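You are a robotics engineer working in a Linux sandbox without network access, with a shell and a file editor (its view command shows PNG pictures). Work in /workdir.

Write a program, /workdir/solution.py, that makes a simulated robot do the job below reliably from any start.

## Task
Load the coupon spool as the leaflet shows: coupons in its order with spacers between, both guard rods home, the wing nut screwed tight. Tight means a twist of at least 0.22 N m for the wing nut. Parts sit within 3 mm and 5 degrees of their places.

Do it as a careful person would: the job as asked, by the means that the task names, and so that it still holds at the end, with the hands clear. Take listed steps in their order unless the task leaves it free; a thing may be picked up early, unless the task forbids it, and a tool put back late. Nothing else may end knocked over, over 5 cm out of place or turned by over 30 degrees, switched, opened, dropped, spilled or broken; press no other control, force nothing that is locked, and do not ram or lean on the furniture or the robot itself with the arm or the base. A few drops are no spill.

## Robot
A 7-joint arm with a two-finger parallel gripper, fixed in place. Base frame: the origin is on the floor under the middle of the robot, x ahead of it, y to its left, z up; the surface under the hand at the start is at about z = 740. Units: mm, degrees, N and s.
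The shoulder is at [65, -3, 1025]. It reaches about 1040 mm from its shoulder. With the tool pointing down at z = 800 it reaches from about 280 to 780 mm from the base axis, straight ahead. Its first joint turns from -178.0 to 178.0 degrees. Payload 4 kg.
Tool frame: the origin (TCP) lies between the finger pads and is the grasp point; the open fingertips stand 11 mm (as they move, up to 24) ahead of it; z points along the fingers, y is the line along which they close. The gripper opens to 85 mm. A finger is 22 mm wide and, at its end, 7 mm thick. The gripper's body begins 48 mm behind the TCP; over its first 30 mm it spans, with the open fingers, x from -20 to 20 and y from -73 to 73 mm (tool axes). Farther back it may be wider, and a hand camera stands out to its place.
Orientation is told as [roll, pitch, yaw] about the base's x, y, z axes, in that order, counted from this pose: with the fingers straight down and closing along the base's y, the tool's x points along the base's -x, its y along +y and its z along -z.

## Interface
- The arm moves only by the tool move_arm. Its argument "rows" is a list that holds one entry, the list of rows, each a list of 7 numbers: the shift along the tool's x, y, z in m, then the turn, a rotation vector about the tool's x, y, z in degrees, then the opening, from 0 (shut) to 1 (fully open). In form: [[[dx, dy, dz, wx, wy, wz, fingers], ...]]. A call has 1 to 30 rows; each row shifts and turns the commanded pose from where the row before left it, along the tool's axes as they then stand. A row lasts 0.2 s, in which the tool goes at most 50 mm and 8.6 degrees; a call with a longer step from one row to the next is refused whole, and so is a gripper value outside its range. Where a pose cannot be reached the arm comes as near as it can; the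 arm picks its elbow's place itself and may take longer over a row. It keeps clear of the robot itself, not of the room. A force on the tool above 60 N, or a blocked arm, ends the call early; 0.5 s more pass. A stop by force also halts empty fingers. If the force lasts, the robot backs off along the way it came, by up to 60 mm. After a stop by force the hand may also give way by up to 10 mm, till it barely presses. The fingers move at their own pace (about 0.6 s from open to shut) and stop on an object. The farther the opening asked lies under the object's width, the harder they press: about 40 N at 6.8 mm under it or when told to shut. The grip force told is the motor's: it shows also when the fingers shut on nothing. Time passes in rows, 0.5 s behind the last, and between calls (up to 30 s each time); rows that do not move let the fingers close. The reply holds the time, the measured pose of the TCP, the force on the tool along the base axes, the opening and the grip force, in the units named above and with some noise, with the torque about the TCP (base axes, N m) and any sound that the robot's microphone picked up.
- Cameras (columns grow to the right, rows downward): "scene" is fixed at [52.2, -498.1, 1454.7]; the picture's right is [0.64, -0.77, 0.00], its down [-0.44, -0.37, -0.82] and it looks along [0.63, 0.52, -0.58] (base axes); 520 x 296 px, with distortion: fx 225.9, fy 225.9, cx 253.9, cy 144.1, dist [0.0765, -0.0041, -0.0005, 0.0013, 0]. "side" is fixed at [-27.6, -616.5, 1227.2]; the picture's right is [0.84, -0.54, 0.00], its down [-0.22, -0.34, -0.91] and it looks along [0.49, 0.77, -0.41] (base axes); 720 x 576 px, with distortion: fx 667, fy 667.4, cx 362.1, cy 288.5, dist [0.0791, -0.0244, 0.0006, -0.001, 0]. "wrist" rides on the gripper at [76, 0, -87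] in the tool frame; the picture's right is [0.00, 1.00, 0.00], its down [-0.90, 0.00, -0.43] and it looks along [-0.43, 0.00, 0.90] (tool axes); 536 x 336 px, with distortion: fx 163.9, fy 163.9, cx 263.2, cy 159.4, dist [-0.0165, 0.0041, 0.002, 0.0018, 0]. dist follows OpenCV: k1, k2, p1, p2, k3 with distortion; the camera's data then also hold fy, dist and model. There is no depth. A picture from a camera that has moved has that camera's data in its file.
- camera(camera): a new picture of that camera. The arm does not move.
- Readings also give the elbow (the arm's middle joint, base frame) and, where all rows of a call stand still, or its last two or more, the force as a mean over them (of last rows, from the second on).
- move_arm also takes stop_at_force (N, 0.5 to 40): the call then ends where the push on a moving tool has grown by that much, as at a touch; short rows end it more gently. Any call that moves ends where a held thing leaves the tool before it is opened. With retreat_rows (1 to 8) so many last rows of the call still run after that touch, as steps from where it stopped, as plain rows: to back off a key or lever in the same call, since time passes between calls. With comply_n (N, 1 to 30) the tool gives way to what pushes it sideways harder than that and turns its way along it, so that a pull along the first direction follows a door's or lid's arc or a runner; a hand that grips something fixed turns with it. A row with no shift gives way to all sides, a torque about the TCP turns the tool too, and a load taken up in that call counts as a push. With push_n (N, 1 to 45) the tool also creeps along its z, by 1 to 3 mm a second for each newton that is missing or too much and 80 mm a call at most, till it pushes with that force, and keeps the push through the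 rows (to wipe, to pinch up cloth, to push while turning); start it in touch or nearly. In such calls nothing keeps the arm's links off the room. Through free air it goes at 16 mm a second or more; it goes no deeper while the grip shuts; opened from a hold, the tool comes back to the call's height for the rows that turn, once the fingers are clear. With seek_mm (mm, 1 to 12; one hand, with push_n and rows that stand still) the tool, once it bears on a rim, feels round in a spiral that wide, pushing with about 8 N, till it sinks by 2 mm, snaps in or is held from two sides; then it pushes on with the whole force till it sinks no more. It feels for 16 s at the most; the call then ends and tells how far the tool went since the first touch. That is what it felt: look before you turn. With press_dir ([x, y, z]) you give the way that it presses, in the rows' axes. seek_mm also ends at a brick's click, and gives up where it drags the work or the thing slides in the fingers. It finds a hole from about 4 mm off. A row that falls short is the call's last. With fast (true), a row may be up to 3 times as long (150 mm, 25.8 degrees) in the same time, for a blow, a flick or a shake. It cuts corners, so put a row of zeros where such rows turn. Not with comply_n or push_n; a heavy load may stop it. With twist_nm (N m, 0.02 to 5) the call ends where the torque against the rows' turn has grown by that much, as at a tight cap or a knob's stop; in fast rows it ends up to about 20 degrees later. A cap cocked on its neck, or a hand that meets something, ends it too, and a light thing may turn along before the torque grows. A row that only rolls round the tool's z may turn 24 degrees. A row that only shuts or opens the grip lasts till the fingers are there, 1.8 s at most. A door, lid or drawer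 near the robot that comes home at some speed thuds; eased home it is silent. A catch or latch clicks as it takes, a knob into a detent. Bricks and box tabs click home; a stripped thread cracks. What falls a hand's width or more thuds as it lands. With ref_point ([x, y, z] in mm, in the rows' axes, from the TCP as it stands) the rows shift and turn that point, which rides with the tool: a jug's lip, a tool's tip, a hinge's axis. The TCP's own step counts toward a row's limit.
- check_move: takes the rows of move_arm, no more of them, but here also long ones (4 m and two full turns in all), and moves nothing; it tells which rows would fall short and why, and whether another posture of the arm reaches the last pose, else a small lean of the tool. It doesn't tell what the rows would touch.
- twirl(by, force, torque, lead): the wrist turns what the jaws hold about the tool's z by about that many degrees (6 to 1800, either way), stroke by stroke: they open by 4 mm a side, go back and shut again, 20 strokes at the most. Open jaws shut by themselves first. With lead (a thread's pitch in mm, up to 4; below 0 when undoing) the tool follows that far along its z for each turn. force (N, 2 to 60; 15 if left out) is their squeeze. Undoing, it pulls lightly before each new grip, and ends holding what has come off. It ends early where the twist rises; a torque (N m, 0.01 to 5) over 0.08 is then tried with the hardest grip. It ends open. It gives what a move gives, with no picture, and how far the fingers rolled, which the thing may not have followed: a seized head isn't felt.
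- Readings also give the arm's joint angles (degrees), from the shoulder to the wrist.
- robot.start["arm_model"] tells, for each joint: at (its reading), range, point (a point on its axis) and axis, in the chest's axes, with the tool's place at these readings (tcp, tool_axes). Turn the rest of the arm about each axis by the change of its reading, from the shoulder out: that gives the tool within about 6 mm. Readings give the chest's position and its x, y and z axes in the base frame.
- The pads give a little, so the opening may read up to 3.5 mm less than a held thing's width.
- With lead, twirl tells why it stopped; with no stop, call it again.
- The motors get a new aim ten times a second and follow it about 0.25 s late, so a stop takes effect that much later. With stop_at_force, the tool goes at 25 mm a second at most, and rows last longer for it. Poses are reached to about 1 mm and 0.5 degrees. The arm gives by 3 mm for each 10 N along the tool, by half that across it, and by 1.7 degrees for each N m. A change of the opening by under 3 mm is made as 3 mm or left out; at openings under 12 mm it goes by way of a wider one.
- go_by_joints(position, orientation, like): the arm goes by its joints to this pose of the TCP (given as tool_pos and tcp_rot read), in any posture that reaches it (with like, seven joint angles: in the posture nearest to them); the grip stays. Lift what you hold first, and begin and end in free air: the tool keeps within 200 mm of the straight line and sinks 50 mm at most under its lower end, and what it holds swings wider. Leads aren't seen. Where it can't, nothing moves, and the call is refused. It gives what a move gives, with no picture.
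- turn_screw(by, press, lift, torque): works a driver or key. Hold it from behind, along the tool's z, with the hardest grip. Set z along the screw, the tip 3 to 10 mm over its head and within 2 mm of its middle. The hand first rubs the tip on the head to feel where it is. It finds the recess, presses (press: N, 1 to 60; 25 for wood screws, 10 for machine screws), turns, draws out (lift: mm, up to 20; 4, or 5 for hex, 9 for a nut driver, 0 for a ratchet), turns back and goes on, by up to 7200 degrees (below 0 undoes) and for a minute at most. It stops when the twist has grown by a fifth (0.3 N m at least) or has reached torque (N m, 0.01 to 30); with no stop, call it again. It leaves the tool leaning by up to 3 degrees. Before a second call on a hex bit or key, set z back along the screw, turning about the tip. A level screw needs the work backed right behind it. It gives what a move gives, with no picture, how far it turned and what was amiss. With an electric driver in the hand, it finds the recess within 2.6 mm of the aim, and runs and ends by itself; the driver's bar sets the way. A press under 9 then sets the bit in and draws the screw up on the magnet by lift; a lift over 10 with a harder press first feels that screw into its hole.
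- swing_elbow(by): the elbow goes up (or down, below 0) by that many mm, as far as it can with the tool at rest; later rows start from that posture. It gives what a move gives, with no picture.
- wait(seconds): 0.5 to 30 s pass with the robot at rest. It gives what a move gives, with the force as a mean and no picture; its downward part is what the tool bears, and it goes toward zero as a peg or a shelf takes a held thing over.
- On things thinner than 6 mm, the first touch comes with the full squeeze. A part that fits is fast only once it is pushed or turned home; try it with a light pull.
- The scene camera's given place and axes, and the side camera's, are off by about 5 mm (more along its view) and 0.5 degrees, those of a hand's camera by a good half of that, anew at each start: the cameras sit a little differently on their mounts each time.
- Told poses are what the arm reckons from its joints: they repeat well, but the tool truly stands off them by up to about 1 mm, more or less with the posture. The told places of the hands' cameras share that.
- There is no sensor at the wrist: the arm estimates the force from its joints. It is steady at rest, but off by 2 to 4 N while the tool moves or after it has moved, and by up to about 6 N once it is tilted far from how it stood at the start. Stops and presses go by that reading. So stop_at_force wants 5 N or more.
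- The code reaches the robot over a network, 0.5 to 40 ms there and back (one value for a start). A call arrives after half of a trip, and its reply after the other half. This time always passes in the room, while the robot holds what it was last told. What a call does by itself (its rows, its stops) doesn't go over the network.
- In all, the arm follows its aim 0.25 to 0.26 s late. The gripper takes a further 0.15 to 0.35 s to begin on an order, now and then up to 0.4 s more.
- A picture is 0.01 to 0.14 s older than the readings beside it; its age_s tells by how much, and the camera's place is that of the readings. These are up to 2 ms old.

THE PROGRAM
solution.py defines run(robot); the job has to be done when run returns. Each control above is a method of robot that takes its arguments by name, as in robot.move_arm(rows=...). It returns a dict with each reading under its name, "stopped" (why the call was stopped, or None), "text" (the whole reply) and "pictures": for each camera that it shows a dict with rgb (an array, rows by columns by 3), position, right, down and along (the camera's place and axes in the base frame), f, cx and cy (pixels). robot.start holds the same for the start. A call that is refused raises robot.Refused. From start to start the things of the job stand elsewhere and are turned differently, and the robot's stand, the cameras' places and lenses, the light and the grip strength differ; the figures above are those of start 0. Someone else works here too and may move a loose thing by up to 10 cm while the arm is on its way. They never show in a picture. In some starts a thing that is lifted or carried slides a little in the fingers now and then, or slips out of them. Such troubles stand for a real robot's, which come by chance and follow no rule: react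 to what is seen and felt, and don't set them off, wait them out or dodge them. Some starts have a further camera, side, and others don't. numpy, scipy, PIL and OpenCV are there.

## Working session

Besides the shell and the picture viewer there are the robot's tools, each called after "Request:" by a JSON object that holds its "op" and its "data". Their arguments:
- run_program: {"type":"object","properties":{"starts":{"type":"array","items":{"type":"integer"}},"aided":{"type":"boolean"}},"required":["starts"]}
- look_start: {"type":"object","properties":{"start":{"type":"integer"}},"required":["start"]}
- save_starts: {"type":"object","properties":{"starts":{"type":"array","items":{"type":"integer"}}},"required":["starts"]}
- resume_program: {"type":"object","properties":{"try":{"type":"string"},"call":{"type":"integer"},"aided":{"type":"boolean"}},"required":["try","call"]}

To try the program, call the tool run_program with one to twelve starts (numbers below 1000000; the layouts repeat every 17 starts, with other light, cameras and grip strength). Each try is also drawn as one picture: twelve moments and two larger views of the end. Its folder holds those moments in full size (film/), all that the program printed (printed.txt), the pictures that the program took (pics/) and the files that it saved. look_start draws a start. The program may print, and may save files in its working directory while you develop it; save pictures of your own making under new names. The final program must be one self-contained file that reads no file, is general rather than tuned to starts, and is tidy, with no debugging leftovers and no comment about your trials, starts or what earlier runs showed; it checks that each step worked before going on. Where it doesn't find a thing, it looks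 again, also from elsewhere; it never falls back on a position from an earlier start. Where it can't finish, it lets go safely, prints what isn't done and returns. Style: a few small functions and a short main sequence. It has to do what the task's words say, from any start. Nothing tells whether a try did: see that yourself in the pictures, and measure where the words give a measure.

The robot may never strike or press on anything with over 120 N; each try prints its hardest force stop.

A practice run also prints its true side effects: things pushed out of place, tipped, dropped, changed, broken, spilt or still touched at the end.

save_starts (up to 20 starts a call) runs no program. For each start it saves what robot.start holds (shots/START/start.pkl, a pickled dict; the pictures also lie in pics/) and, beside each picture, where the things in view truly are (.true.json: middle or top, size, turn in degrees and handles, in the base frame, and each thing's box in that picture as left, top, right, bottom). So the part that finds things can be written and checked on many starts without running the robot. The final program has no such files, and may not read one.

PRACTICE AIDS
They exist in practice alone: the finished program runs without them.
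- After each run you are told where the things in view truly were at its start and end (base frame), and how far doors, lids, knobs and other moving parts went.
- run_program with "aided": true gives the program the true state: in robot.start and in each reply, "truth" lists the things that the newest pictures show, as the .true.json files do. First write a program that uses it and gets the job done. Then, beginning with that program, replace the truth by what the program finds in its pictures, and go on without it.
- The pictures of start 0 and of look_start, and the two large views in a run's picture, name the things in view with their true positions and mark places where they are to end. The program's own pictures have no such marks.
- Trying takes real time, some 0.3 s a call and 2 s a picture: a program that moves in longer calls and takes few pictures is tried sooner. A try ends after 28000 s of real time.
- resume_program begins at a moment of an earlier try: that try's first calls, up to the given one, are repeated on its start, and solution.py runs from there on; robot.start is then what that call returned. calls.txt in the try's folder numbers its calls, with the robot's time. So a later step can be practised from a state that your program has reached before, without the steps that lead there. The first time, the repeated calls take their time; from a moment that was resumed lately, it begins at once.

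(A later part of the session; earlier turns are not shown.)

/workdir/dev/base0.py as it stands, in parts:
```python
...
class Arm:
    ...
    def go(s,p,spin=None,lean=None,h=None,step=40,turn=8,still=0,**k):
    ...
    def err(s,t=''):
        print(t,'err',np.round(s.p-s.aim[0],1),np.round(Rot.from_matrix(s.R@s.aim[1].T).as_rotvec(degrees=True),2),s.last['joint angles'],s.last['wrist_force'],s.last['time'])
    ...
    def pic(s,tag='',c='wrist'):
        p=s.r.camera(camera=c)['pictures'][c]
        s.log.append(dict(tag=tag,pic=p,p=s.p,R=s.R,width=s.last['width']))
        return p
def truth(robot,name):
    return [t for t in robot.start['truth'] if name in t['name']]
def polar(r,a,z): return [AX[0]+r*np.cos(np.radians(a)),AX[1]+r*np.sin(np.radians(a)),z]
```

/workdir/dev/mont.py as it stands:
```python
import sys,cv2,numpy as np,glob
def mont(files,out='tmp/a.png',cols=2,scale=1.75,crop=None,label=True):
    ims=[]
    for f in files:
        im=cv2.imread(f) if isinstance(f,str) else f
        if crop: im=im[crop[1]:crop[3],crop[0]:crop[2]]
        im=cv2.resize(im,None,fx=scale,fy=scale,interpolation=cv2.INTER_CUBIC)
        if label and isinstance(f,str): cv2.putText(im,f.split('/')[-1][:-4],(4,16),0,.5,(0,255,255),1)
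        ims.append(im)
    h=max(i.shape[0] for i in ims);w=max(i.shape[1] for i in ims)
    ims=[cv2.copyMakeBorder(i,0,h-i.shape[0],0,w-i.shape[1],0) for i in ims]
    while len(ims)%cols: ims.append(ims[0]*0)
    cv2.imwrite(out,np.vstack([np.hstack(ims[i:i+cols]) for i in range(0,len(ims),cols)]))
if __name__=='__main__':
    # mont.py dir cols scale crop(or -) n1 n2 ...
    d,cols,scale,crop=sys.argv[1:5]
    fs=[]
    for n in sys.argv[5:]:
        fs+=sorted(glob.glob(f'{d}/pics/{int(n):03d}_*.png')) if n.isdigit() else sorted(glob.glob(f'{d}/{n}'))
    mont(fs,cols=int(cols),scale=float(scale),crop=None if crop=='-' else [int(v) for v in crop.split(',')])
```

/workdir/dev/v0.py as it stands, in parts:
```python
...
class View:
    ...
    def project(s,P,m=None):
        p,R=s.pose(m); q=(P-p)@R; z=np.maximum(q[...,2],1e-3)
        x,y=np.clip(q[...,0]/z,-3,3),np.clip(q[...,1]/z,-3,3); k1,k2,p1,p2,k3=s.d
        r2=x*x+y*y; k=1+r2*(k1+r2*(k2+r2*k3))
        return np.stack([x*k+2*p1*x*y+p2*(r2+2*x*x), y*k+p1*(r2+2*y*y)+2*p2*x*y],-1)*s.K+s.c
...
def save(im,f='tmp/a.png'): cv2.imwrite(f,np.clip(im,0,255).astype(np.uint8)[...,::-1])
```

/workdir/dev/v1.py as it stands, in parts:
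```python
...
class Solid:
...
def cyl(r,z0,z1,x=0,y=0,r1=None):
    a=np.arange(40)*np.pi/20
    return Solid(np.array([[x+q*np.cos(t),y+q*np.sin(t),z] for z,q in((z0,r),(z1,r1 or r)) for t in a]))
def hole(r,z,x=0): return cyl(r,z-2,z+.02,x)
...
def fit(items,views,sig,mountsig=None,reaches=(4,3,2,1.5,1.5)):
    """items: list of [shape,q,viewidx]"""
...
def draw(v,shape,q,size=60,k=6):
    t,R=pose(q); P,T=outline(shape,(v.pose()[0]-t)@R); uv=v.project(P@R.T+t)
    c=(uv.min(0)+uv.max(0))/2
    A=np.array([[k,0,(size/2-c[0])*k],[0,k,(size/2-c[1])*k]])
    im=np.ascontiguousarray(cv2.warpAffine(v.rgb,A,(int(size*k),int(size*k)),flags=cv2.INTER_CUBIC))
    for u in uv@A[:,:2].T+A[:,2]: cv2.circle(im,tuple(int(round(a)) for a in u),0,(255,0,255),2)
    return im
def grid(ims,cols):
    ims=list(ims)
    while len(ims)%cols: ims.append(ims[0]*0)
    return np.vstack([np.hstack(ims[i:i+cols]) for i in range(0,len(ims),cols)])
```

Request:
{"op": "run_program", "data": {"starts": [0]}}

```text
start 0: the program ran to its end; ended at 39 s after 44 calls; force stops 0; side effects: none; picture: runs/005_start0/film.png
truly, at the start (base frame, mm): spool base middle [475.0, 111.0, 817.0], turned -95.0 degrees; copper disc coupon middle [442.0, 294.0, 764.0], turned 98.0 degrees; spool spacer middle [302.0, 62.0, 747.0], turned 104.0 degrees; scaled disc coupon middle [554.0, 397.0, 764.0], turned 98.0 degrees; spool spacer middle [364.0, 30.0, 747.0], turned 80.0 degrees; brass disc coupon middle [388.0, 373.0, 764.0], turned 98.0 degrees; spool spacer middle [283.0, -127.0, 747.0], turned 113.0 degrees; coated disc coupon middle [525.0, 305.0, 764.0], turned 98.0 degrees; spool spacer middle [288.0, -57.0, 747.0], turned 94.0 degrees; aluminium disc coupon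 middle [471.0, 385.0, 764.0], turned 98.0 degrees; spool spacer middle [424.0, -128.0, 747.0], turned -120.0 degrees; top bar middle [572.0, 23.0, 745.0], turned -94.0 degrees; guard rod middle [499.0, -121.0, 818.0], turned 80.0 degrees; guard rod middle [489.0, -180.0, 818.0], turned 80.0 degrees; wing nut middle [425.0, -26.0, 752.0], turned -6.0 degrees; coupon peg board middle [477.0, 342.0, 754.0], turned -82.0 degrees
truly, at the end (base frame, mm): spool base middle [475.0, 111.0, 817.0], turned -95.0 degrees; copper disc coupon middle [442.0, 294.0, 764.0], turned 98.0 degrees; spool spacer middle [302.0, 62.0, 747.0], turned 104.0 degrees; scaled disc coupon middle [554.0, 397.0, 764.0], turned 98.0 degrees; spool spacer middle [364.0, 30.0, 747.0], turned 80.0 degrees; brass disc coupon middle [388.0, 373.0, 764.0], turned 98.0 degrees; spool spacer middle [283.0, -127.0, 747.0], turned 113.0 degrees; coated disc coupon middle [525.0, 305.0, 764.0], turned 98.0 degrees; spool spacer middle [288.0, -57.0, 747.0], turned 94.0 degrees; aluminium disc coupon middle [471.0, 385.0, 764.0], turned 98.0 degrees; spool spacer middle [424.0, -128.0, 747.0], turned -120.0 degrees; top bar middle [572.0, 23.0, 745.0], turned -94.0 degrees; guard rod middle [499.0, -121.0, 818.0], turned 80.0 degrees; guard rod middle [489.0, -180.0, 818.0], turned 80.0 degrees; wing nut middle [425.0, -26.0, 752.0], turned -6.0 degrees; coupon peg board middle [477.0, 342.0, 754.0], turned -82.0 degrees
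.8 0.2 0. ] [-0.29 -0.08  0.03] [31.7, 21.9, 23.2, 97.3, -9.2, 62.7, 99.3] [1.0, 0.0, -0.7] 20.5
y-.4 err [ 0.1 -0.7  0. ] [-0.29 -0.08  0.03] [31.7, 21.8, 23.2, 97.5, -9.2, 62.7, 99.3] [0.8, 0.7, -0.7] 21.2
z4 err [-0.3 -0.8 -4.2] [-0.32  0.02  0.03] [31.5, 22.1, 23.1, 97.9, -9.3, 62.0, 99.4] [0.9, -0.4, 1.1] 22.0
z4 err [ 0.2 -0.6 -7.8] [-0.29 -0.08  0.03] [31.4, 22.3, 23.0, 98.3, -9.4, 61.3, 99.6] [0.3, -1.1, 1.2] 22.7
z4 err [ -0.4   0.1 -12.3] [-0.32  0.02  0.03] [31.4, 22.6, 22.8, 98.8, -9.6, 60.6, 99.6] [0.3, -0.8, 0.6] 23.4
z4 err [ -0.3  -0.4 -16.4] [-0.29 -0.08  0.03] [31.3, 22.9, 22.7, 99.1, -9.7, 59.9, 99.7] [-0.1, -0.3, 0.1] 24.1
z4 err [  0.3  -0.4 -20.3] [-0.29 -0.08  0.03] [31.1, 23.2, 22.6, 99.5, -9.8, 59.3, 99.8] [-0.7, 0.1, 0.0] 24.8
z4 err [ -0.2  -0.2 -24.5] [-0.22  0.04  0.03] [31.0, 23.5, 22.4, 99.9, -10.0, 58.6, 99.9] [-0.2, -0.3, -0.5] 25.6
 err [-0.4 -0.1  0.1] [-0.19 -0.05  0.03] [31.2, 21.6, 22.5, 97.5, -8.9, 62.6, 98.9] [-1.2, -0.9, -1.4] 26.3
0.0
 err [ 0.4 -0.5 -0.3] [0.19 0.07 0.09] [28.1, 32.7, 12.3, 127.7, -18.9, 21.2, 109.5] [0.5, -0.7, -1.0] 30.6
STOP stopped in row 13: the force on the tool changed by as much as was asked; the commanded pose now lies on the row's line, as far along as the tool got
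 err [ 0.4  0.7 14. ] [-0.22 -0.29  0.09] [27.9, 34.4, 11.4, 128.1, -19.3, 18.8, 109.3] [-0.7, -1.5, 1.1] 33.7
time: 33.7
tool_pos: [375.4, 111.7, 764.0]
tcp_rot: [0.2, -0.3, -70.5]
wrist_force: [-0.7, -1.5, 1.1]
wrist_torque: [0.34, -0.07, -0.07]
width: 0.0
grip_force: 32.2
joint angles: [27.9, 34.4, 11.4, 128.1, -19.3, 18.8, 109.3]
elbow: [273.0, 106.9, 1371.1]
joints allow a turn about the tool's z of: [340.0, -160.0]
chest position: [-0.0, -0.1, 1024.8]
chest axes: [[1.0, 0.0, 0.0], [0.0, 1.0, 0.0], [0.0, 0.0, 1.0]]
stopped in row 13: the force on the tool changed by as much as was asked; the commanded pose now lies on the row's line, as far along as the tool got
 err [ 0.5  0.7 14. ] [-0.22 -0.29  0.09] [27.9, 34.4, 11.4, 128.1, -19.3, 18.8, 109.3] [-0.8, -1.5, 1.0] 34.7
zero err [ 0.5  0.7 14. ] [-0.22 -0.29  0.09] [27.9, 34.4, 11.4, 128.1, -19.3, 18.8, 109.3] [-0.8, -1.4, 0.9] 35.4
up1 err [ 0.6  0.4 15.1] [-0.22 -0.29  0.09] [28.0, 34.2, 11.5, 128.1, -19.2, 19.0, 109.2] [-0.9, -1.0, 0.4] 36.1
up1 err [ 0.6  0.5 16.3] [-0.22 -0.29  0.09] [28.1, 34.0, 11.6, 128.1, -19.1, 19.2, 109.1] [-0.8, -0.9, -0.6] 36.9
up1 err [ 0.8  0.5 17.2] [-0.22 -0.29  0.09] [28.2, 33.9, 11.7, 128.1, -19.0, 19.4, 109.1] [-0.4, -0.8, -1.2] 37.6
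```

```bash
cd /workdir; cat runs/005_start0/printed.txt | cut -c1-150
```

```text
first err [ 0.2 -0.5  0.7] [-0.12  0.07 -0.17] [31.7, 21.8, 23.4, 97.3, -9.4, 62.9, 99.4] [0.2, 0.7, -1.3] 2.5
again err [-0.3  0.   0. ] [-0.19 -0.05  0.03] [31.9, 21.7, 23.4, 97.5, -9.3, 62.7, 99.3] [-0.1, 0.8, -0.9] 3.3
again err [0.3 0.4 0.1] [ 0.44 -0.09  0.02] [31.3, 21.7, 23.2, 97.6, -9.9, 62.5, 100.0] [-0.1, -0.5, -1.8] 4.0
again err [-0.3 -0.6  0.4] [-0.19 -0.05  0.03] [31.8, 21.7, 23.4, 97.5, -9.2, 62.7, 99.4] [0.3, -0.5, -1.7] 4.7
zero err [-0.3 -0.7  0.3] [-0.29 -0.08  0.03] [31.8, 21.7, 23.4, 97.5, -9.2, 62.7, 99.3] [0.4, -0.4, -1.7] 5.4
zero err [-0.3 -0.7  0.3] [-0.29 -0.08  0.03] [31.8, 21.7, 23.4, 97.5, -9.2, 62.7, 99.3] [0.4, -0.5, -1.8] 6.1
zero err [-0.3 -0.7  0.3] [-0.29 -0.08  0.03] [31.8, 21.7, 23.4, 97.5, -9.2, 62.7, 99.3] [0.4, -0.4, -1.7] 6.9
x+.4 err [-0.3 -0.7  0.3] [-0.29 -0.08  0.03] [31.8, 21.7, 23.4, 97.5, -9.2, 62.7, 99.3] [0.4, -0.4, -1.8] 7.6
x+.4 err [-0.5  0.7  0. ] [-0.29 -0.08  0.03] [31.9, 21.7, 23.3, 97.5, -9.2, 62.7, 99.2] [-1.2, -1.4, -0.8] 8.3
x+.4 err [-0.5  0.6  0.1] [-0.29 -0.08  0.03] [31.9, 21.7, 23.3, 97.5, -9.2, 62.7, 99.2] [-0.9, -1.4, -1.1] 9.0
x+.4 err [-0.5  0.5  0.1] [-0.29 -0.08  0.03] [31.9, 21.7, 23.3, 97.5, -9.2, 62.7, 99.2] [-0.8, -1.4, -1.1] 9.7
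x+.4 err [-0.4  2.2  0.1] [-0.29 -0.08  0.03] [32.1, 21.8, 23.3, 97.4, -9.2, 62.7, 99.0] [-0.5, -2.0, -1.3] 10.4
x+.4 err [-0.4  2.   0. ] [-0.29 -0.08  0.03] [32.0, 21.8, 23.3, 97.4, -9.2, 62.7, 99.0] [-0.5, -2.1, -1.3] 11.2
x-.4 err [-0.4  2.1  0.1] [-0.29 -0.08  0.03] [32.0, 21.8, 23.3, 97.4, -9.2, 62.7, 99.0] [-0.5, -2.2, -1.2] 11.9
x-.4 err [-0.4  0.8  0.1] [-0.19 -0.05  0.03] [31.9, 21.7, 23.3, 97.5, -9.2, 62.7, 99.1] [-0.5, -1.0, -1.5] 12.6
x-.4 err [-0.6  1.5  0.1] [-0.29 -0.08  0.03] [32.0, 21.8, 23.2, 97.5, -9.2, 62.7, 99.0] [-0.8, -0.8, -1.3] 13.3
x-.4 err [ 0.1  0.7 -0.1] [-0.29 -0.08  0.03] [31.8, 21.8, 23.2, 97.4, -9.2, 62.7, 99.2] [-0.1, -0.5, -0.9] 14.1
x-.4 err [-0.6  0.2 -0.1] [-0.29 -0.08  0.03] [31.8, 21.7, 23.2, 97.6, -9.2, 62.6, 99.2] [0.2, 0.9, -1.3] 14.8
x-.4 err [ 0.1 -0.8  0.2] [-0.19 -0.05  0.03] [31.7, 21.8, 23.3, 97.5, -9.2, 62.7, 99.4] [0.2, 0.5, -1.2] 15.5
y+.4 err [ 0.1 -0.7  0. ] [-0.29 -0.08  0.03] [31.7, 21.8, 23.3, 97.5, -9.2, 62.7, 99.3] [0.2, 0.3, -1.2] 16.2
y+.4 err [0.9 0.2 0. ] [-0.29 -0.08  0.03] [31.7, 21.9, 23.2, 97.3, -9.2, 62.7, 99.3] [0.9, 0.1, -0.9] 16.9
y+.4 err [0.8 0.2 0. ] [-0.29 -0.08  0.03] [31.7, 21.9, 23.2, 97.3, -9.2, 62.7, 99.3] [1.2, 0.0, -0.8] 17.6
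y+.4 err [0.8 0.2 0. ] [-0.29 -0.08  0.03] [31.7, 21.9, 23.2, 97.3, -9.2, 62.7, 99.3] [1.1, 0.0, -0.8] 18.4
y-.4 err [0.8 0.2 0. ] [-0.29 -0.08  0.03] [31.7, 21.9, 23.2, 97.3, -9.2, 62.7, 99.3] [1.2, 0.0, -0.7] 19.1
y-.4 err [0.8 0.2 0. ] [-0.29 -0.08  0.03] [31.7, 21.9, 23.2, 97.3, -9.2, 62.7, 99.3] [1.0, 0.0, -0.8] 19.8
y-.4 err [0.8 0.2 0. ] [-0.29 -0.08  0.03] [31.7, 21.9, 23.2, 97.3, -9.2, 62.7, 99.3] [1.0, 0.0, -0.7] 20.5
y-.4 err [ 0.1 -0.7  0. ] [-0.29 -0.08  0.03] [31.7, 21.8, 23.2, 97.5, -9.2, 62.7, 99.3] [0.8, 0.7, -0.7] 21.2
z4 err [-0.3 -0.8 -4.2] [-0.32  0.02  0.03] [31.5, 22.1, 23.1, 97.9, -9.3, 62.0, 99.4] [0.9, -0.4, 1.1] 22.0
z4 err [ 0.2 -0.6 -7.8] [-0.29 -0.08  0.03] [31.4, 22.3, 23.0, 98.3, -9.4, 61.3, 99.6] [0.3, -1.1, 1.2] 22.7
z4 err [ -0.4   0.1 -12.3] [-0.32  0.02  0.03] [31.4, 22.6, 22.8, 98.8, -9.6, 60.6, 99.6] [0.3, -0.8, 0.6] 23.4
z4 err [ -0.3  -0.4 -16.4] [-0.29 -0.08  0.03] [31.3, 22.9, 22.7, 99.1, -9.7, 59.9, 99.7] [-0.1, -0.3, 0.1] 24.1
z4 err [  0.3  -0.4 -20.3] [-0.29 -0.08  0.03] [31.1, 23.2, 22.6, 99.5, -9.8, 59.3, 99.8] [-0.7, 0.1, 0.0] 24.8
z4 err [ -0.2  -0.2 -24.5] [-0.22  0.04  0.03] [31.0, 23.5, 22.4, 99.9, -10.0, 58.6, 99.9] [-0.2, -0.3, -0.5] 25.6
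 err [-0.4 -0.1  0.1] [-0.19 -0.05  0.03] [31.2, 21.6, 22.5, 97.5, -8.9, 62.6, 98.9] [-1.2, -0.9, -1.4] 26.3
0.0
 err [ 0.4 -0.5 -0.3] [0.19 0.07 0.09] [28.1, 32.7, 12.3, 127.7, -18.9, 21.2, 109.5] [0.5, -0.7, -1.0] 30.6
STOP stopped in row 13: the force on the tool changed by as much as was asked; the commanded pose now lies on the row's line, as far along as the tool
 err [ 0.4  0.7 14. ] [-0.22 -0.29  0.09] [27.9, 34.4, 11.4, 128.1, -19.3, 18.8, 109.3] [-0.7, -1.5, 1.1] 33.7
time: 33.7
tool_pos: [375.4, 111.7, 764.0]
tcp_rot: [0.2, -0.3, -70.5]
wrist_force: [-0.7, -1.5, 1.1]
wrist_torque: [0.34, -0.07, -0.07]
width: 0.0
grip_force: 32.2
joint angles: [27.9, 34.4, 11.4, 128.1, -19.3, 18.8, 109.3]
elbow: [273.0, 106.9, 1371.1]
joints allow a turn about the tool's z of: [340.0, -160.0]
chest position: [-0.0, -0.1, 1024.8]
chest axes: [[1.0, 0.0, 0.0], [0.0, 1.0, 0.0], [0.0, 0.0, 1.0]]
stopped in row 13: the force on the tool changed by as much as was asked; the commanded pose now lies on the row's line, as far along as the tool got
 err [ 0.5  0.7 14. ] [-0.22 -0.29  0.09] [27.9, 34.4, 11.4, 128.1, -19.3, 18.8, 109.3] [-0.8, -1.5, 1.0] 34.7
zero err [ 0.5  0.7 14. ] [-0.22 -0.29  0.09] [27.9, 34.4, 11.4, 128.1, -19.3, 18.8, 109.3] [-0.8, -1.4, 0.9] 35.4
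up1 err [ 0.6  0.4 15.1] [-0.22 -0.29  0.09] [28.0, 34.2, 11.5, 128.1, -19.2, 19.0, 109.2] [-0.9, -1.0, 0.4] 36.1
up1 err [ 0.6  0.5 16.3] [-0.22 -0.29  0.09] [28.1, 34.0, 11.6, 128.1, -19.1, 19.2, 109.1] [-0.8, -0.9, -0.6] 36.9
up1 err [ 0.8  0.5 17.2] [-0.22 -0.29  0.09] [28.2, 33.9, 11.7, 128.1, -19.0, 19.4, 109.1] [-0.4, -0.8, -1.2] 37.6
```

```bash
cd /workdir
cat dev/base0.py > solution.py; cat >> solution.py <<'E'
def run(robot):
    a=Arm(robot)
    sg=np.sign(a.spin)
    def view(tag,*x,**k):
        a.go(*x,still=1,**k); a.pic(tag)
    for r,z,sp,As in [(450,1060,120*sg,[80,50,20,-10]),(520,1060,0,[-20,10,40,70])]:
        for A in As: view('survey',polar(r,A,z),sp)
    b=truth(robot,'spool base')
    if b:
        b=b[0]['centre']
        view('base',[b[0],b[1],935],0);a.err()
        for d in (-120,240):
            a.last=robot.move_arm(rows=[[[0,0,0,0,0,20*np.sign(d),1]]*(abs(d)//20)+[[0,0,0,0,0,0,1]]]);a.err();a.pic('base')
    pickle.dump((a.log,robot.start['truth']),open('log.pkl','wb'))
E
```

```text
(no output)
```

Request:
{"op": "run_program", "data": {"starts": [18,19,20,21,22,23], "aided": true}}

```text
start 18: the program ran to its end; ended at 27 s after 22 calls; force stops 0; side effects: none; picture: runs/006_start18/film.png
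truly, at the start (base frame, mm): spool base middle [468.0, 369.0, 817.0], turned 54.0 degrees; copper disc coupon middle [305.0, 532.0, 764.0], turned 104.0 degrees; spool spacer middle [487.0, 127.0, 747.0], turned 100.0 degrees; scaled disc coupon middle [406.0, 647.0, 764.0], turned 104.0 degrees; spool spacer middle [614.0, 225.0, 747.0], turned 105.0 degrees; brass disc coupon middle [243.0, 605.0, 764.0], turned 104.0 degrees; spool spacer middle [701.0, 122.0, 747.0], turned 148.0 degrees; coated disc coupon middle [387.0, 553.0, 764.0], turned 104.0 degrees; spool spacer middle [649.0, 277.0, 747.0], turned 143.0 degrees; aluminium disc coupon middle [325.0, 626.0, 764.0], turned 104.0 degrees; spool spacer middle [560.0, 279.0, 747.0], turned 159.0 degrees; top bar middle [381.0, 254.0, 745.0], turned 135.0 degrees; guard rod middle [754.0, 272.0, 818.0], turned 108.0 degrees; guard rod middle [772.0, 215.0, 818.0], turned 108.0 degrees; wing nut middle [576.0, 357.0, 752.0], turned 26.0 degrees; coupon peg board middle [335.0, 585.0, 754.0], turned -76.0 degrees
truly, at the end (base frame, mm): spool base middle [468.0, 369.0, 817.0], turned 54.0 degrees; copper disc coupon middle [305.0, 532.0, 764.0], turned 104.0 degrees; spool spacer middle [487.0, 127.0, 747.0], turned 100.0 degrees; scaled disc coupon middle [406.0, 647.0, 764.0], turned 104.0 degrees; spool spacer middle [614.0, 225.0, 747.0], turned 105.0 degrees; brass disc coupon middle [243.0, 605.0, 764.0], turned 104.0 degrees; spool spacer middle [701.0, 122.0, 747.0], turned 148.0 degrees; coated disc coupon middle [387.0, 553.0, 764.0], turned 104.0 degrees; spool spacer middle [649.0, 277.0, 747.0], turned 143.0 degrees; aluminium disc coupon middle [325.0, 626.0, 764.0], turned 104.0 degrees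; spool spacer middle [560.0, 279.0, 747.0], turned 159.0 degrees; top bar middle [381.0, 254.0, 745.0], turned 135.0 degrees; guard rod middle [754.0, 272.0, 818.0], turned 108.0 degrees; guard rod middle [772.0, 215.0, 818.0], turned 108.0 degrees; wing nut middle [576.0, 357.0, 752.0], turned 26.0 degrees; coupon peg board middle [335.0, 585.0, 754.0], turned -76.0 degrees
 err [ 0.8 -0.8 -0.9] [ 0.01  0.14 -0.03] [60.6, 40.5, 35.3, 74.5, -23.3, 72.3, 17.3] [0.7, -0.8, -2.1] 21.3
 err [ 0.6  0.3 -0.1] [ 3.8000e-01 -4.0000e-02  1.1997e+02] [16.4, 48.4, -53.8, 72.1, 37.8, 77.4, 94.0] [-0.2, -1.6, 0.3] 23.4
 err [ 0.3  0.6 -0.2] [ 4.0000e-02  1.2000e-01 -1.2003e+02] [74.8, 52.9, 72.4, 75.1, -49.8, 85.6, -85.2] [0.0, -1.6, 0.7] 27.5

start 19: the program ran to its end; ended at 32 s after 22 calls; force stops 0; side effects: none; picture: runs/006_start19/film.png
truly, at the start (base frame, mm): spool base middle [634.0, 19.0, 817.0], turned 166.0 degrees; copper disc coupon middle [565.0, 293.0, 764.0], turned 82.0 degrees; spool spacer middle [445.0, -60.0, 747.0], turned -13.0 degrees; scaled disc coupon middle [701.0, 362.0, 764.0], turned 82.0 degrees; spool spacer middle [493.0, -71.0, 747.0], turned 102.0 degrees; brass disc coupon middle [534.0, 384.0, 764.0], turned 82.0 degrees; spool spacer middle [590.0, -254.0, 747.0], turned 104.0 degrees; coated disc coupon middle [648.0, 282.0, 764.0], turned 82.0 degrees; spool spacer middle [536.0, -113.0, 747.0], turned 85.0 degrees; aluminium disc coupon middle [617.0, 373.0, 764.0], turned 82.0 degrees; spool spacer middle [606.0, -168.0, 747.0], turned 115.0 degrees; top bar middle [444.0, 79.0, 745.0], turned 99.0 degrees; guard rod middle [710.0, -198.0, 818.0], turned 90.0 degrees; guard rod middle [710.0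, -258.0, 818.0], turned 90.0 degrees; wing nut middle [646.0, -107.0, 752.0], turned 7.0 degrees; rod holder middle [708.0, -227.0, 760.0], turned -90.0 degrees
truly, at the end (base frame, mm): spool base middle [634.0, 19.0, 817.0], turned 166.0 degrees; copper disc coupon middle [565.0, 293.0, 764.0], turned 82.0 degrees; spool spacer middle [445.0, -60.0, 747.0], turned -13.0 degrees; scaled disc coupon middle [701.0, 362.0, 764.0], turned 82.0 degrees; spool spacer middle [493.0, -71.0, 747.0], turned 102.0 degrees; brass disc coupon middle [534.0, 384.0, 764.0], turned 82.0 degrees; spool spacer middle [590.0, -254.0, 747.0], turned 104.0 degrees; coated disc coupon middle [648.0, 282.0, 764.0], turned 82.0 degrees; spool spacer middle [536.0, -113.0, 747.0], turned 85.0 degrees; aluminium disc coupon middle [617.0, 373.0, 764.0], turned 82.0 degrees; spool spacer middle [606.0, -168.0, 747.0], turned 115.0 degrees; top bar middle [444.0, 79.0, 745.0], turned 99.0 degrees; guard rod middle [710.0, -198.0, 818.0], turned 90.0 degrees; guard rod middle [710.0, -258.0, 818.0], turned 90.0 degrees; wing nut middle [646.0, -107.0, 752.0], turned 7.0 degrees; leaflet middle [896.0, 74.0, 873.0], turned -89.0 degrees
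 err [ 2.3  0.2 -0.1] [-0.1 -0.   0.2] [1.3, 41.2, -1.0, 66.8, 0.8, 72.0, -0.2] [2.3, -3.0, 2.7] 25.4
 err [2.2 0.3 0.1] [-2.700e-01  1.000e-02  1.202e+02] [-25.8, 60.4, -75.2, 65.5, 57.4, 90.1, 86.3] [2.3, -1.0, 2.8] 27.8
 err [1.2 0.9 0. ] [   0.23   -0.14 -120.1 ] [31.5, 54.5, 70.2, 68.8, -50.2, 87.1, -88.2] [1.6, -1.3, 1.7] 31.7

start 20: the program ran to its end; ended at 29 s after 22 calls; force stops 0; side effects: none; picture: runs/006_start20/film.png
truly, at the start (base frame, mm): spool base middle [406.0, 428.0, 817.0], turned -136.0 degrees; copper disc coupon middle [149.0, 476.0, 764.0], turned 150.0 degrees; spool spacer middle [313.0, 133.0, 747.0], turned -68.0 degrees; scaled disc coupon middle [137.0, 628.0, 764.0], turned 150.0 degrees; spool spacer middle [397.0, 264.0, 747.0], turned 147.0 degrees; brass disc coupon middle [53.0, 483.0, 764.0], turned 150.0 degrees; spool spacer middle [518.0, 192.0, 747.0], turned -50.0 degrees; coated disc coupon middle [191.0, 549.0, 764.0], turned 150.0 degrees; spool spacer middle [444.0, 241.0, 747.0], turned 119.0 degrees; aluminium disc coupon middle [95.0, 555.0, 764.0], turned 150.0 degrees; spool spacer middle [406.0, 133.0, 747.0], turned -157.0 degrees; top bar middle [277.0, 301.0, 745.0], turned 93.0 degrees; guard rod middle [597.0, 279.0, 818.0], turned 163.0 degrees; guard rod middle [654.0, 262.0, 818.0], turned 163.0 degrees; wing nut middle [492.0, 361.0, 752.0], turned 25.0 degrees; rod holder middle [624.0, 269.0, 760.0], turned -17.0 degrees
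truly, at the end (base frame, mm): spool base middle [406.0, 428.0, 817.0], turned -136.0 degrees; copper disc coupon middle [149.0, 476.0, 764.0], turned 150.0 degrees; spool spacer middle [313.0, 133.0, 747.0], turned -68.0 degrees; scaled disc coupon middle [137.0, 628.0, 764.0], turned 150.0 degrees; spool spacer middle [397.0, 264.0, 747.0], turned 147.0 degrees; brass disc coupon middle [53.0, 483.0, 764.0], turned 150.0 degrees; spool spacer middle [518.0, 192.0, 747.0], turned -50.0 degrees; coated disc coupon middle [191.0, 549.0, 764.0], turned 150.0 degrees; spool spacer middle [444.0, 241.0, 747.0], turned 119.0 degrees; aluminium disc coupon middle [95.0, 555.0, 764.0], turned 150.0 degrees; spool spacer middle [406.0, 133.0, 747.0], turned -157.0 degrees; top bar middle [277.0, 301.0, 745.0], turned 93.0 degrees; guard rod middle [597.0, 279.0, 818.0], turned 163.0 degrees; guard rod middle [654.0, 262.0, 818.0], turned 163.0 degrees; wing nut middle [492.0, 361.0, 752.0], turned 25.0 degrees; leaflet middle [536.0, 638.0, 873.0], turned -39.0 degrees
 err [ 0.4 -0.6 -0.3] [0.2  0.09 0.15] [40.5, 39.3, -19.1, 73.1, 12.5, 69.6, -8.8] [0.0, 1.4, -0.2] 22.4
 err [ 0.9  0.5 -0.2] [  0.47  -0.21 120.25] [21.0, 55.4, -69.9, 71.9, 50.7, 84.4, 86.6] [1.3, 1.1, -0.8] 24.9
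 err [ 0.7 -0.  -0.2] [ 4.0000e-02  2.4000e-01 -1.1985e+02] [83.8, 53.5, 73.6, 75.1, -50.8, 86.2, -84.3] [0.7, 0.4, -0.7] 28.8

start 21: the program ran to its end; ended at 28 s after 22 calls; force stops 0; side effects: none; picture: runs/006_start21/film.png
truly, at the start (base frame, mm): spool base middle [561.0, 392.0, 817.0], turned -123.0 degrees; copper disc coupon middle [288.0, 478.0, 764.0], turned 120.0 degrees; spool spacer middle [438.0, 220.0, 747.0], turned -108.0 degrees; scaled disc coupon middle [353.0, 617.0, 764.0], turned 120.0 degrees; spool spacer middle [493.0, 144.0, 747.0], turned 111.0 degrees; brass disc coupon middle [208.0, 531.0, 764.0], turned 120.0 degrees; spool spacer middle [553.0, 111.0, 747.0], turned 102.0 degrees; coated disc coupon middle [360.0, 521.0, 764.0], turned 120.0 degrees; spool spacer middle [546.0, 166.0, 747.0], turned 141.0 degrees; aluminium disc coupon middle [281.0, 574.0, 764.0], turned 120.0 degrees; spool spacer middle [574.0, 222.0, 747.0], turned 155.0 degrees; top bar middle [410.0, 417.0, 745.0], turned 41.0 degrees; guard rod middle [695.0, 209.0, 818.0], turned 116.0 degrees; guard rod middle [721.0, 155.0, 818.0], turned 116.0 degrees; wing nut middle [668.0, 348.0, 752.0], turned 9.0 degrees; coupon peg board middle [302.0, 537.0, 754.0], turned -60.0 degrees
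truly, at the end (base frame, mm): spool base middle [561.0, 392.0, 817.0], turned -123.0 degrees; copper disc coupon middle [288.0, 478.0, 764.0], turned 120.0 degrees; spool spacer middle [438.0, 220.0, 747.0], turned -108.0 degrees; scaled disc coupon middle [353.0, 617.0, 764.0], turned 120.0 degrees; spool spacer middle [493.0, 144.0, 747.0], turned 111.0 degrees; brass disc coupon middle [208.0, 531.0, 764.0], turned 120.0 degrees; spool spacer middle [553.0, 111.0, 747.0], turned 102.0 degrees; coated disc coupon middle [360.0, 521.0, 764.0], turned 120.0 degrees; spool spacer middle [546.0, 166.0, 747.0], turned 141.0 degrees; aluminium disc coupon middle [281.0, 574.0, 764.0], turned 120.0 degrees; spool spacer middle [574.0, 222.0, 747.0], turned 155.0 degrees; top bar middle [410.0, 417.0, 745.0], turned 41.0 degrees; guard rod middle [695.0, 209.0, 818.0], turned 116.0 degrees; guard rod middle [721.0, 155.0, 818.0], turned 116.0 degrees; wing nut middle [668.0, 348.0, 752.0], turned 9.0 degrees; leaflet middle [693.0, 653.0, 873.0], turned -45.0 degrees
 err [ 0.8 -0.3 -1.3] [0.02 0.14 0.06] [52.8, 54.2, 42.6, 49.1, -33.4, 86.2, 16.2] [-0.6, 0.6, 0.5] 20.8
 err [ 0.6 -0.5 -1. ] [ 1.4000e-01 -1.0000e-01  1.2006e+02] [24.0, 56.2, -42.3, 47.1, 34.0, 85.8, 104.4] [0.4, -0.4, -1.1] 23.1
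 err [-0.4  0.1 -1.1] [-3.8000e-01  2.0000e-02 -1.2014e+02] [56.7, 57.7, 57.5, 48.9, -45.4, 90.8, -99.3] [0.4, -0.1, 0.7] 27.5

start 22: the program ran to its end; ended at 27 s after 22 calls; force stops 0; side effects: none; picture: runs/006_start22/film.png
truly, at the start (base frame, mm): spool base middle [502.0, 430.0, 817.0], turned -55.0 degrees; copper disc coupon middle [228.0, 476.0, 764.0], turned 141.0 degrees; spool spacer middle [451.0, 272.0, 747.0], turned 122.0 degrees; scaled disc coupon middle [241.0, 628.0, 764.0], turned 141.0 degrees; spool spacer middle [659.0, 198.0, 747.0], turned -173.0 degrees; brass disc coupon middle [135.0, 498.0, 764.0], turned 141.0 degrees; spool spacer middle [533.0, 138.0, 747.0], turned 124.0 degrees; coated disc coupon middle [281.0, 542.0, 764.0], turned 141.0 degrees; spool spacer middle [483.0, 317.0, 747.0], turned 98.0 degrees; aluminium disc coupon middle [188.0, 563.0, 764.0], turned 141.0 degrees; spool spacer middle [508.0, 241.0, 747.0], turned 147.0 degrees; top bar middle [307.0, 319.0, 745.0], turned 121.0 degrees; guard rod middle [655.0, 390.0, 818.0], turned 154.0 degrees; guard rod middle [709.0, 365.0, 818.0], turned 154.0 degrees; wing nut middle [568.0, 268.0, 752.0], turned 30.0 degrees; coupon peg board middle [221.0, 536.0, 754.0], turned -39.0 degrees
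truly, at the end (base frame, mm): spool base middle [502.0, 430.0, 817.0], turned -55.0 degrees; copper disc coupon middle [228.0, 476.0, 764.0], turned 141.0 degrees; spool spacer middle [451.0, 272.0, 747.0], turned 122.0 degrees; scaled disc coupon middle [241.0, 628.0, 764.0], turned 141.0 degrees; spool spacer middle [659.0, 198.0, 747.0], turned -173.0 degrees; brass disc coupon middle [135.0, 498.0, 764.0], turned 141.0 degrees; spool spacer middle [533.0, 138.0, 747.0], turned 124.0 degrees; coated disc coupon middle [281.0, 542.0, 764.0], turned 141.0 degrees; spool spacer middle [483.0, 317.0, 747.0], turned 98.0 degrees; aluminium disc coupon middle [188.0, 563.0, 764.0], turned 141.0 degrees; spool spacer middle [508.0, 241.0, 747.0], turned 147.0 degrees; top bar middle [307.0, 319.0, 745.0], turned 121.0 degrees; guard rod middle [655.0, 390.0, 818.0], turned 154.0 degrees; guard rod middle [709.0, 365.0, 818.0], turned 154.0 degrees; wing nut middle [568.0, 268.0, 752.0], turned 30.0 degrees; rod holder middle [680.0, 377.0, 760.0], turned -26.0 degrees
 err [ 0.3  0.1 -2. ] [0.08 0.35 0.09] [58.6, 50.2, 36.3, 55.5, -27.6, 81.8, 15.3] [-1.1, -0.5, 0.7] 20.9
 err [ 0.   1.  -1.6] [  0.29  -0.17 120.29] [26.2, 55.5, -49.9, 53.6, 39.0, 84.6, 100.2] [-1.2, 0.9, 0.9] 23.2
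 err [-0.3  0.6 -2. ] [-2.0000e-02  3.8000e-01 -1.1991e+02] [65.5, 54.7, 57.1, 56.6, -43.7, 87.1, -96.7] [-2.4, 0.7, 2.3] 27.5

start 23: the program ran to its end; ended at 28 s after 22 calls; force stops 0; side effects: none; picture: runs/006_start23/film.png
truly, at the start (base frame, mm): spool base middle [452.0, 173.0, 817.0], turned -173.0 degrees; copper disc coupon middle [470.0, 338.0, 764.0], turned 91.0 degrees; spool spacer middle [301.0, -50.0, 747.0], turned 93.0 degrees; scaled disc coupon middle [594.0, 427.0, 764.0], turned 91.0 degrees; spool spacer middle [271.0, -118.0, 747.0], turned 173.0 degrees; brass disc coupon middle [426.0, 423.0, 764.0], turned 91.0 degrees; spool spacer middle [319.0, -101.0, 747.0], turned 64.0 degrees; coated disc coupon middle [554.0, 340.0, 764.0], turned 91.0 degrees; spool spacer middle [422.0, -59.0, 747.0], turned 73.0 degrees; aluminium disc coupon middle [510.0, 425.0, 764.0], turned 91.0 degrees; spool spacer middle [375.0, -87.0, 747.0], turned 147.0 degrees; top bar middle [398.0, 20.0, 745.0], turned 176.0 degrees; guard rod middle [479.0, -140.0, 818.0], turned 69.0 degrees; guard rod middle [458.0, -196.0, 818.0], turned 69.0 degrees; wing nut middle [558.0, -5.0, 752.0], turned -5.0 degrees; leaflet middle [708.0, 29.0, 873.0], turned -86.0 degrees
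truly, at the end (base frame, mm): spool base middle [452.0, 173.0, 817.0], turned -173.0 degrees; copper disc coupon middle [470.0, 338.0, 764.0], turned 91.0 degrees; spool spacer middle [301.0, -50.0, 747.0], turned 93.0 degrees; scaled disc coupon middle [594.0, 427.0, 764.0], turned 91.0 degrees; spool spacer middle [271.0, -118.0, 747.0], turned 173.0 degrees; brass disc coupon middle [426.0, 423.0, 764.0], turned 91.0 degrees; spool spacer middle [319.0, -101.0, 747.0], turned 64.0 degrees; coated disc coupon middle [554.0, 340.0, 764.0], turned 91.0 degrees; spool spacer middle [422.0, -59.0, 747.0], turned 73.0 degrees; aluminium disc coupon middle [510.0, 425.0, 764.0], turned 91.0 degrees; spool spacer middle [375.0, -87.0, 747.0], turned 147.0 degrees; top bar middle [398.0, 20.0, 745.0], turned 176.0 degrees; guard rod middle [479.0, -140.0, 818.0], turned 69.0 degrees; guard rod middle [458.0, -196.0, 818.0], turned 69.0 degrees; wing nut middle [558.0, -5.0, 752.0], turned -5.0 degrees; coupon peg board middle [511.0, 382.0, 754.0], turned -89.0 degrees
 err [-0.1 -1.  -1. ] [ 0.22 -0.01 -0.31] [9.9, 24.2, -18.9, 99.3, 8.8, 57.9, -8.4] [-0.1, 0.4, -0.3] 22.6
 err [-0.  -0.7 -0.6] [2.5000e-01 9.0000e-02 1.1999e+02] [-20.1, 61.6, -96.0, 97.9, 60.8, 91.5, 64.0] [0.1, -0.9, -1.3] 24.8
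 err [-0.5 -0.3 -0.2] [ 2.7000e-01 -5.0000e-02 -1.2021e+02] [69.8, 39.6, 75.7, 101.5, -40.6, 71.9, -79.7] [-0.5, -0.6, 0.0] 28.3
```

```bash
cd /workdir; cat > tmp/t.py <<'E'
import sys; sys.path.insert(0,'dev')
from v1 import *
import warnings; warnings.simplefilter('ignore')
ims=[]
for s in range(18,24):
    log,tr=pickle.load(open(f'runs/006_start{s}/log.pkl','rb'))
    V=[View(l['pic']) for l in log if l['tag']=='survey']
    A=np.array([v.rgb for v in V])
    hand=(np.percentile(A.max(3),85,axis=0)<95).astype(np.uint8)
    hand=cv2.dilate(hand,np.ones((7,7),np.uint8))
    X,Y=np.meshgrid(np.arange(-50,950,1.6),np.arange(850,-450,-1.6))
    O=[]
    for v in V:
        P=np.stack([X,Y,X*0+754],-1)
        uv=v.project(P).astype(np.float32)
        o=cv2.remap(v.rgb,uv[...,0],uv[...,1],cv2.INTER_LINEAR)
        bad=cv2.remap(hand,uv[...,0],uv[...,1],cv2.INTER_NEAREST,borderValue=1)>0
        bad|=np.linalg.norm(P[...,:2]-v.p0[:2],axis=2)>1.1*(v.p0[2]-754)
        o[bad]=np.nan;O.append(o)
    ims.append(np.nan_to_num(np.nanmedian(O,0)))
save(grid(ims,3))
E
time python3 tmp/t.py
```

```text
real	0m6.905s
user	0m6.467s
sys	0m0.757s
```

View /workdir/tmp/a.png

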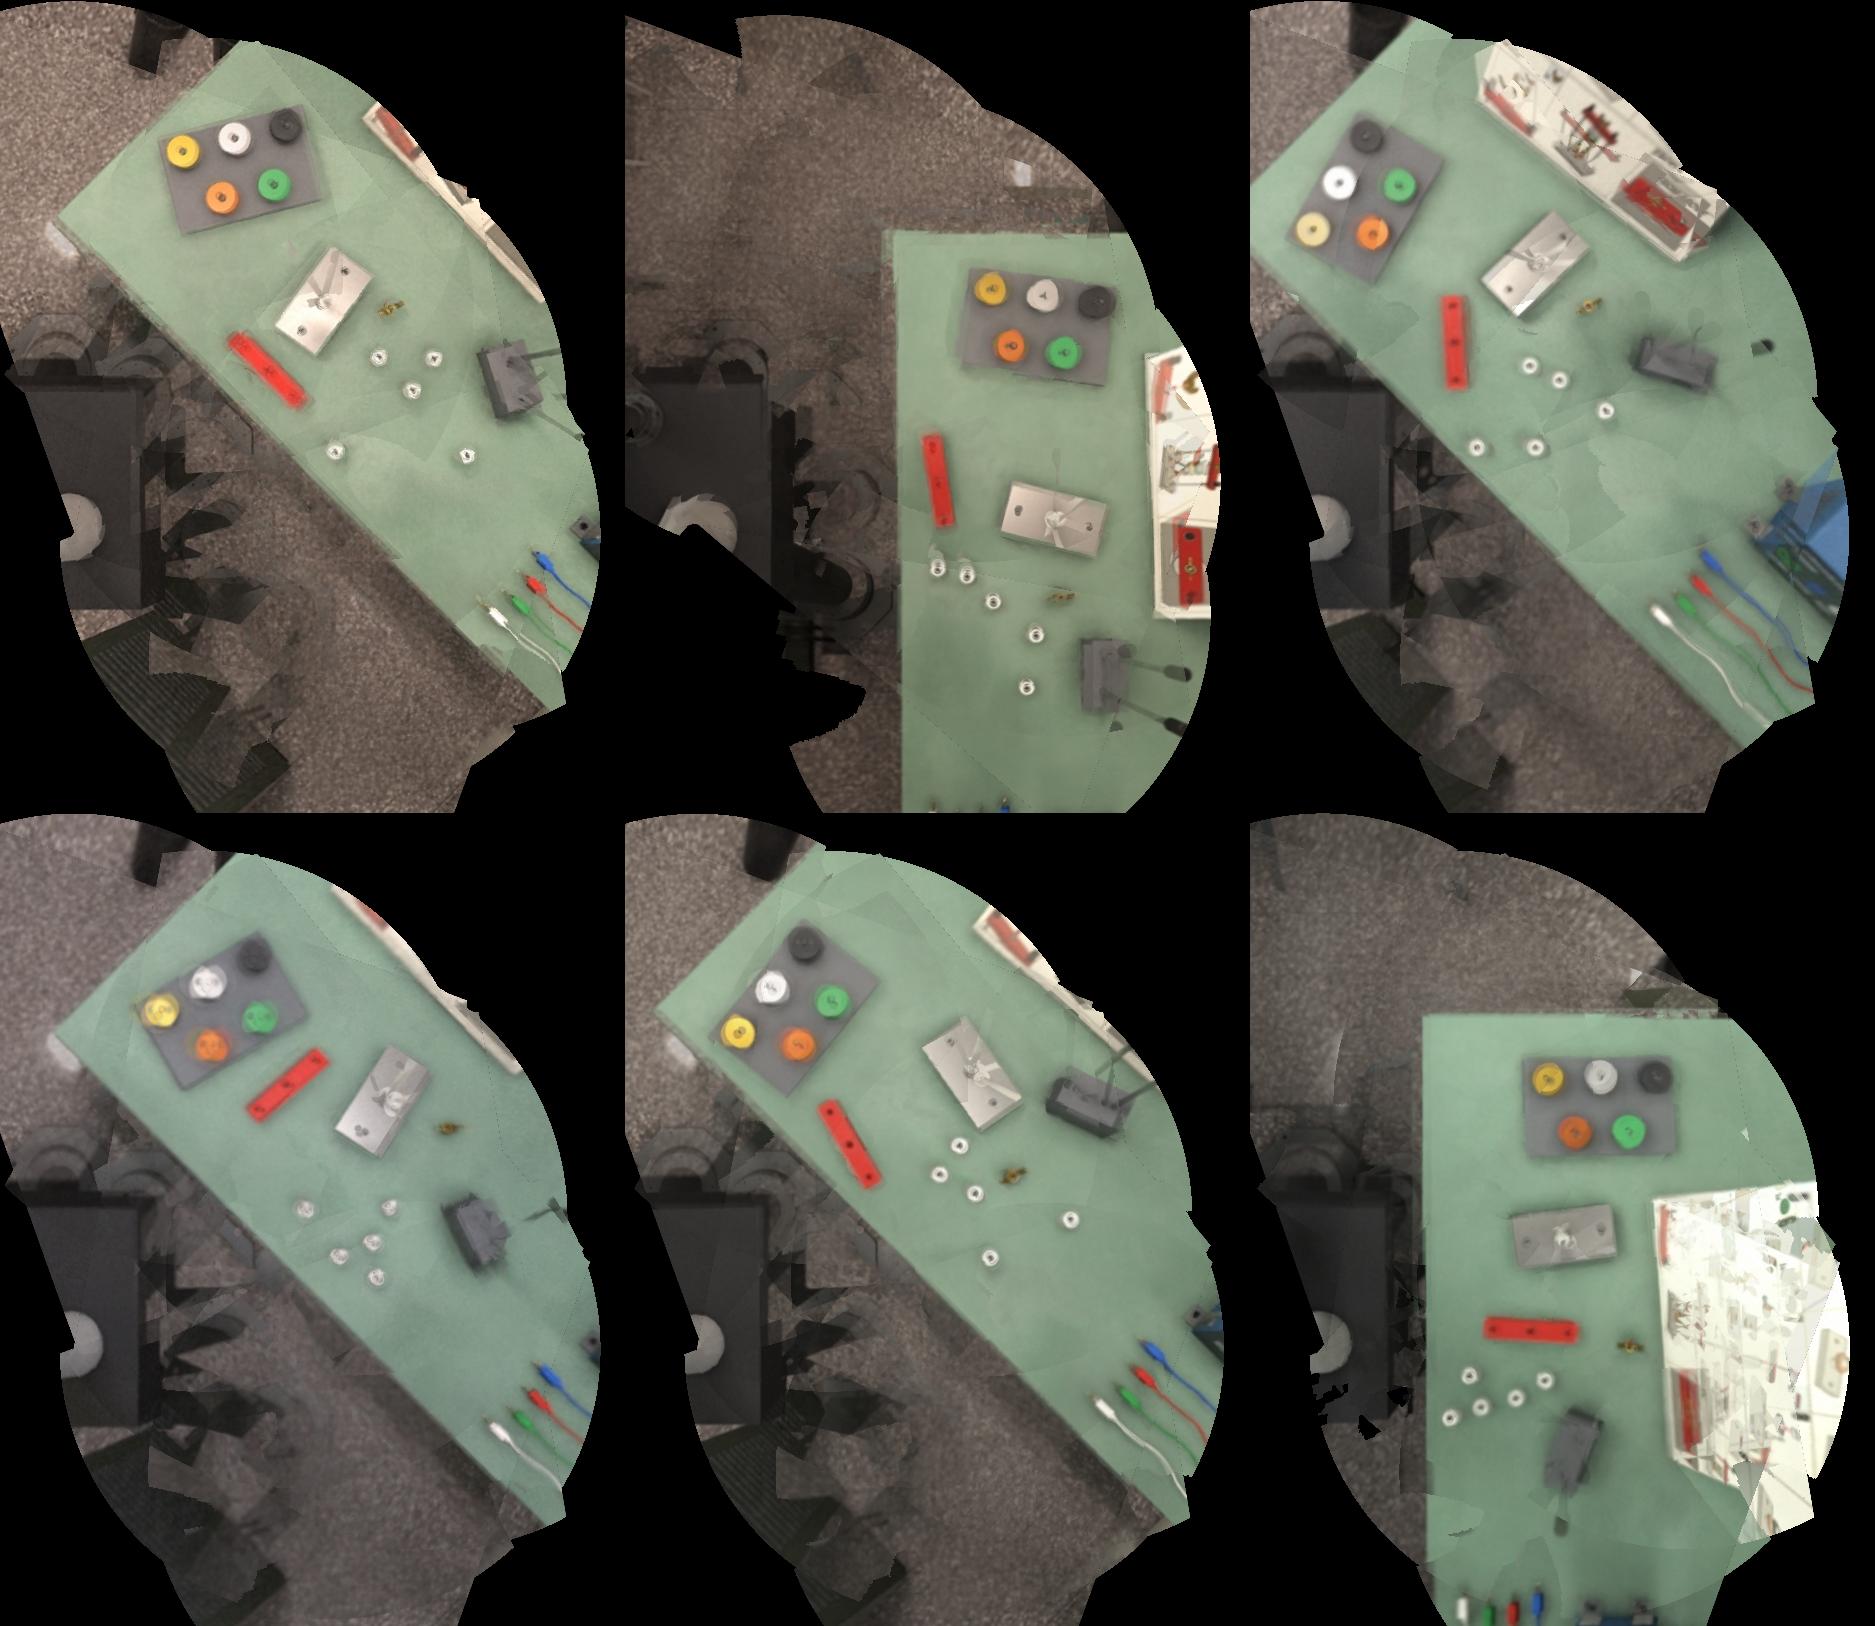

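```bash
cd /workdir; cat > tmp/t.py <<'E'
import sys; sys.path.insert(0,'dev')
from v1 import *
np.set_printoptions(precision=2,suppress=True,linewidth=200)
log,tr=pickle.load(open('runs/004_start0/log.pkl','rb'))
V=[View(l['pic']) for l in log]
tag=lambda *t:[i for i,l in enumerate(log) if l['tag'] in t]
q,View.mount=pickle.load(open('tmp/cal0.pkl','rb'))
def wing(s,pr,t): return Solid(np.array([[s*x,y,z] for x,z in pr for y in(-t,t)]))
pr=[(7,1),(11,2),(22,14),(21.5,22),(16,24),(7,9)]
nut=[cyl(9,0,10.5),hole(4.2,10.5)]+[wing(s,pr,1.8) for s in(-1,1)]
idx=tag('wing')[1:]+[tag('baselow')[1]]
Q=fit([[nut,[425,-26,740,0,0,-6],idx]],V,[3,3,.5,.01,.01,5])[0];print(Q)
ims=[draw(V[j],nut,Q,63,8) for j in idx]
# side view of the nut, rectified on the wing plane
import json
for s in (12,4,7):
    d=pickle.load(open(f'shots/{s}/start.pkl','rb'));v=View(d['pictures']['side'])
    t=[t for t in json.load(open(f'shots/{s}/pics/000_side.true.json'))['things'] if t['name']=='wing nut'][0]
    a=np.radians(t['yaw']);U,Z=np.meshgrid(np.arange(-42,42,1/6),np.arange(42,-42,-1/6))
    P=np.array(t['centre'])+np.stack([U*np.cos(a),U*np.sin(a),Z],-1);uv=v.project(P,np.zeros(6)).astype(np.float32)
    im=cv2.remap(v.rgb,uv[...,0],uv[...,1],cv2.INTER_CUBIC)[:504,:504].copy();im[::30,::3]=255;im[::3,::30]=255
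    ims.append(im)
save(grid(ims,3))
E
time python3 tmp/t.py
```

```text
[425.45 -25.84 740.1   -0.    -0.    -7.19]
real	0m0.747s
user	0m0.790s
sys	0m0.146s
```

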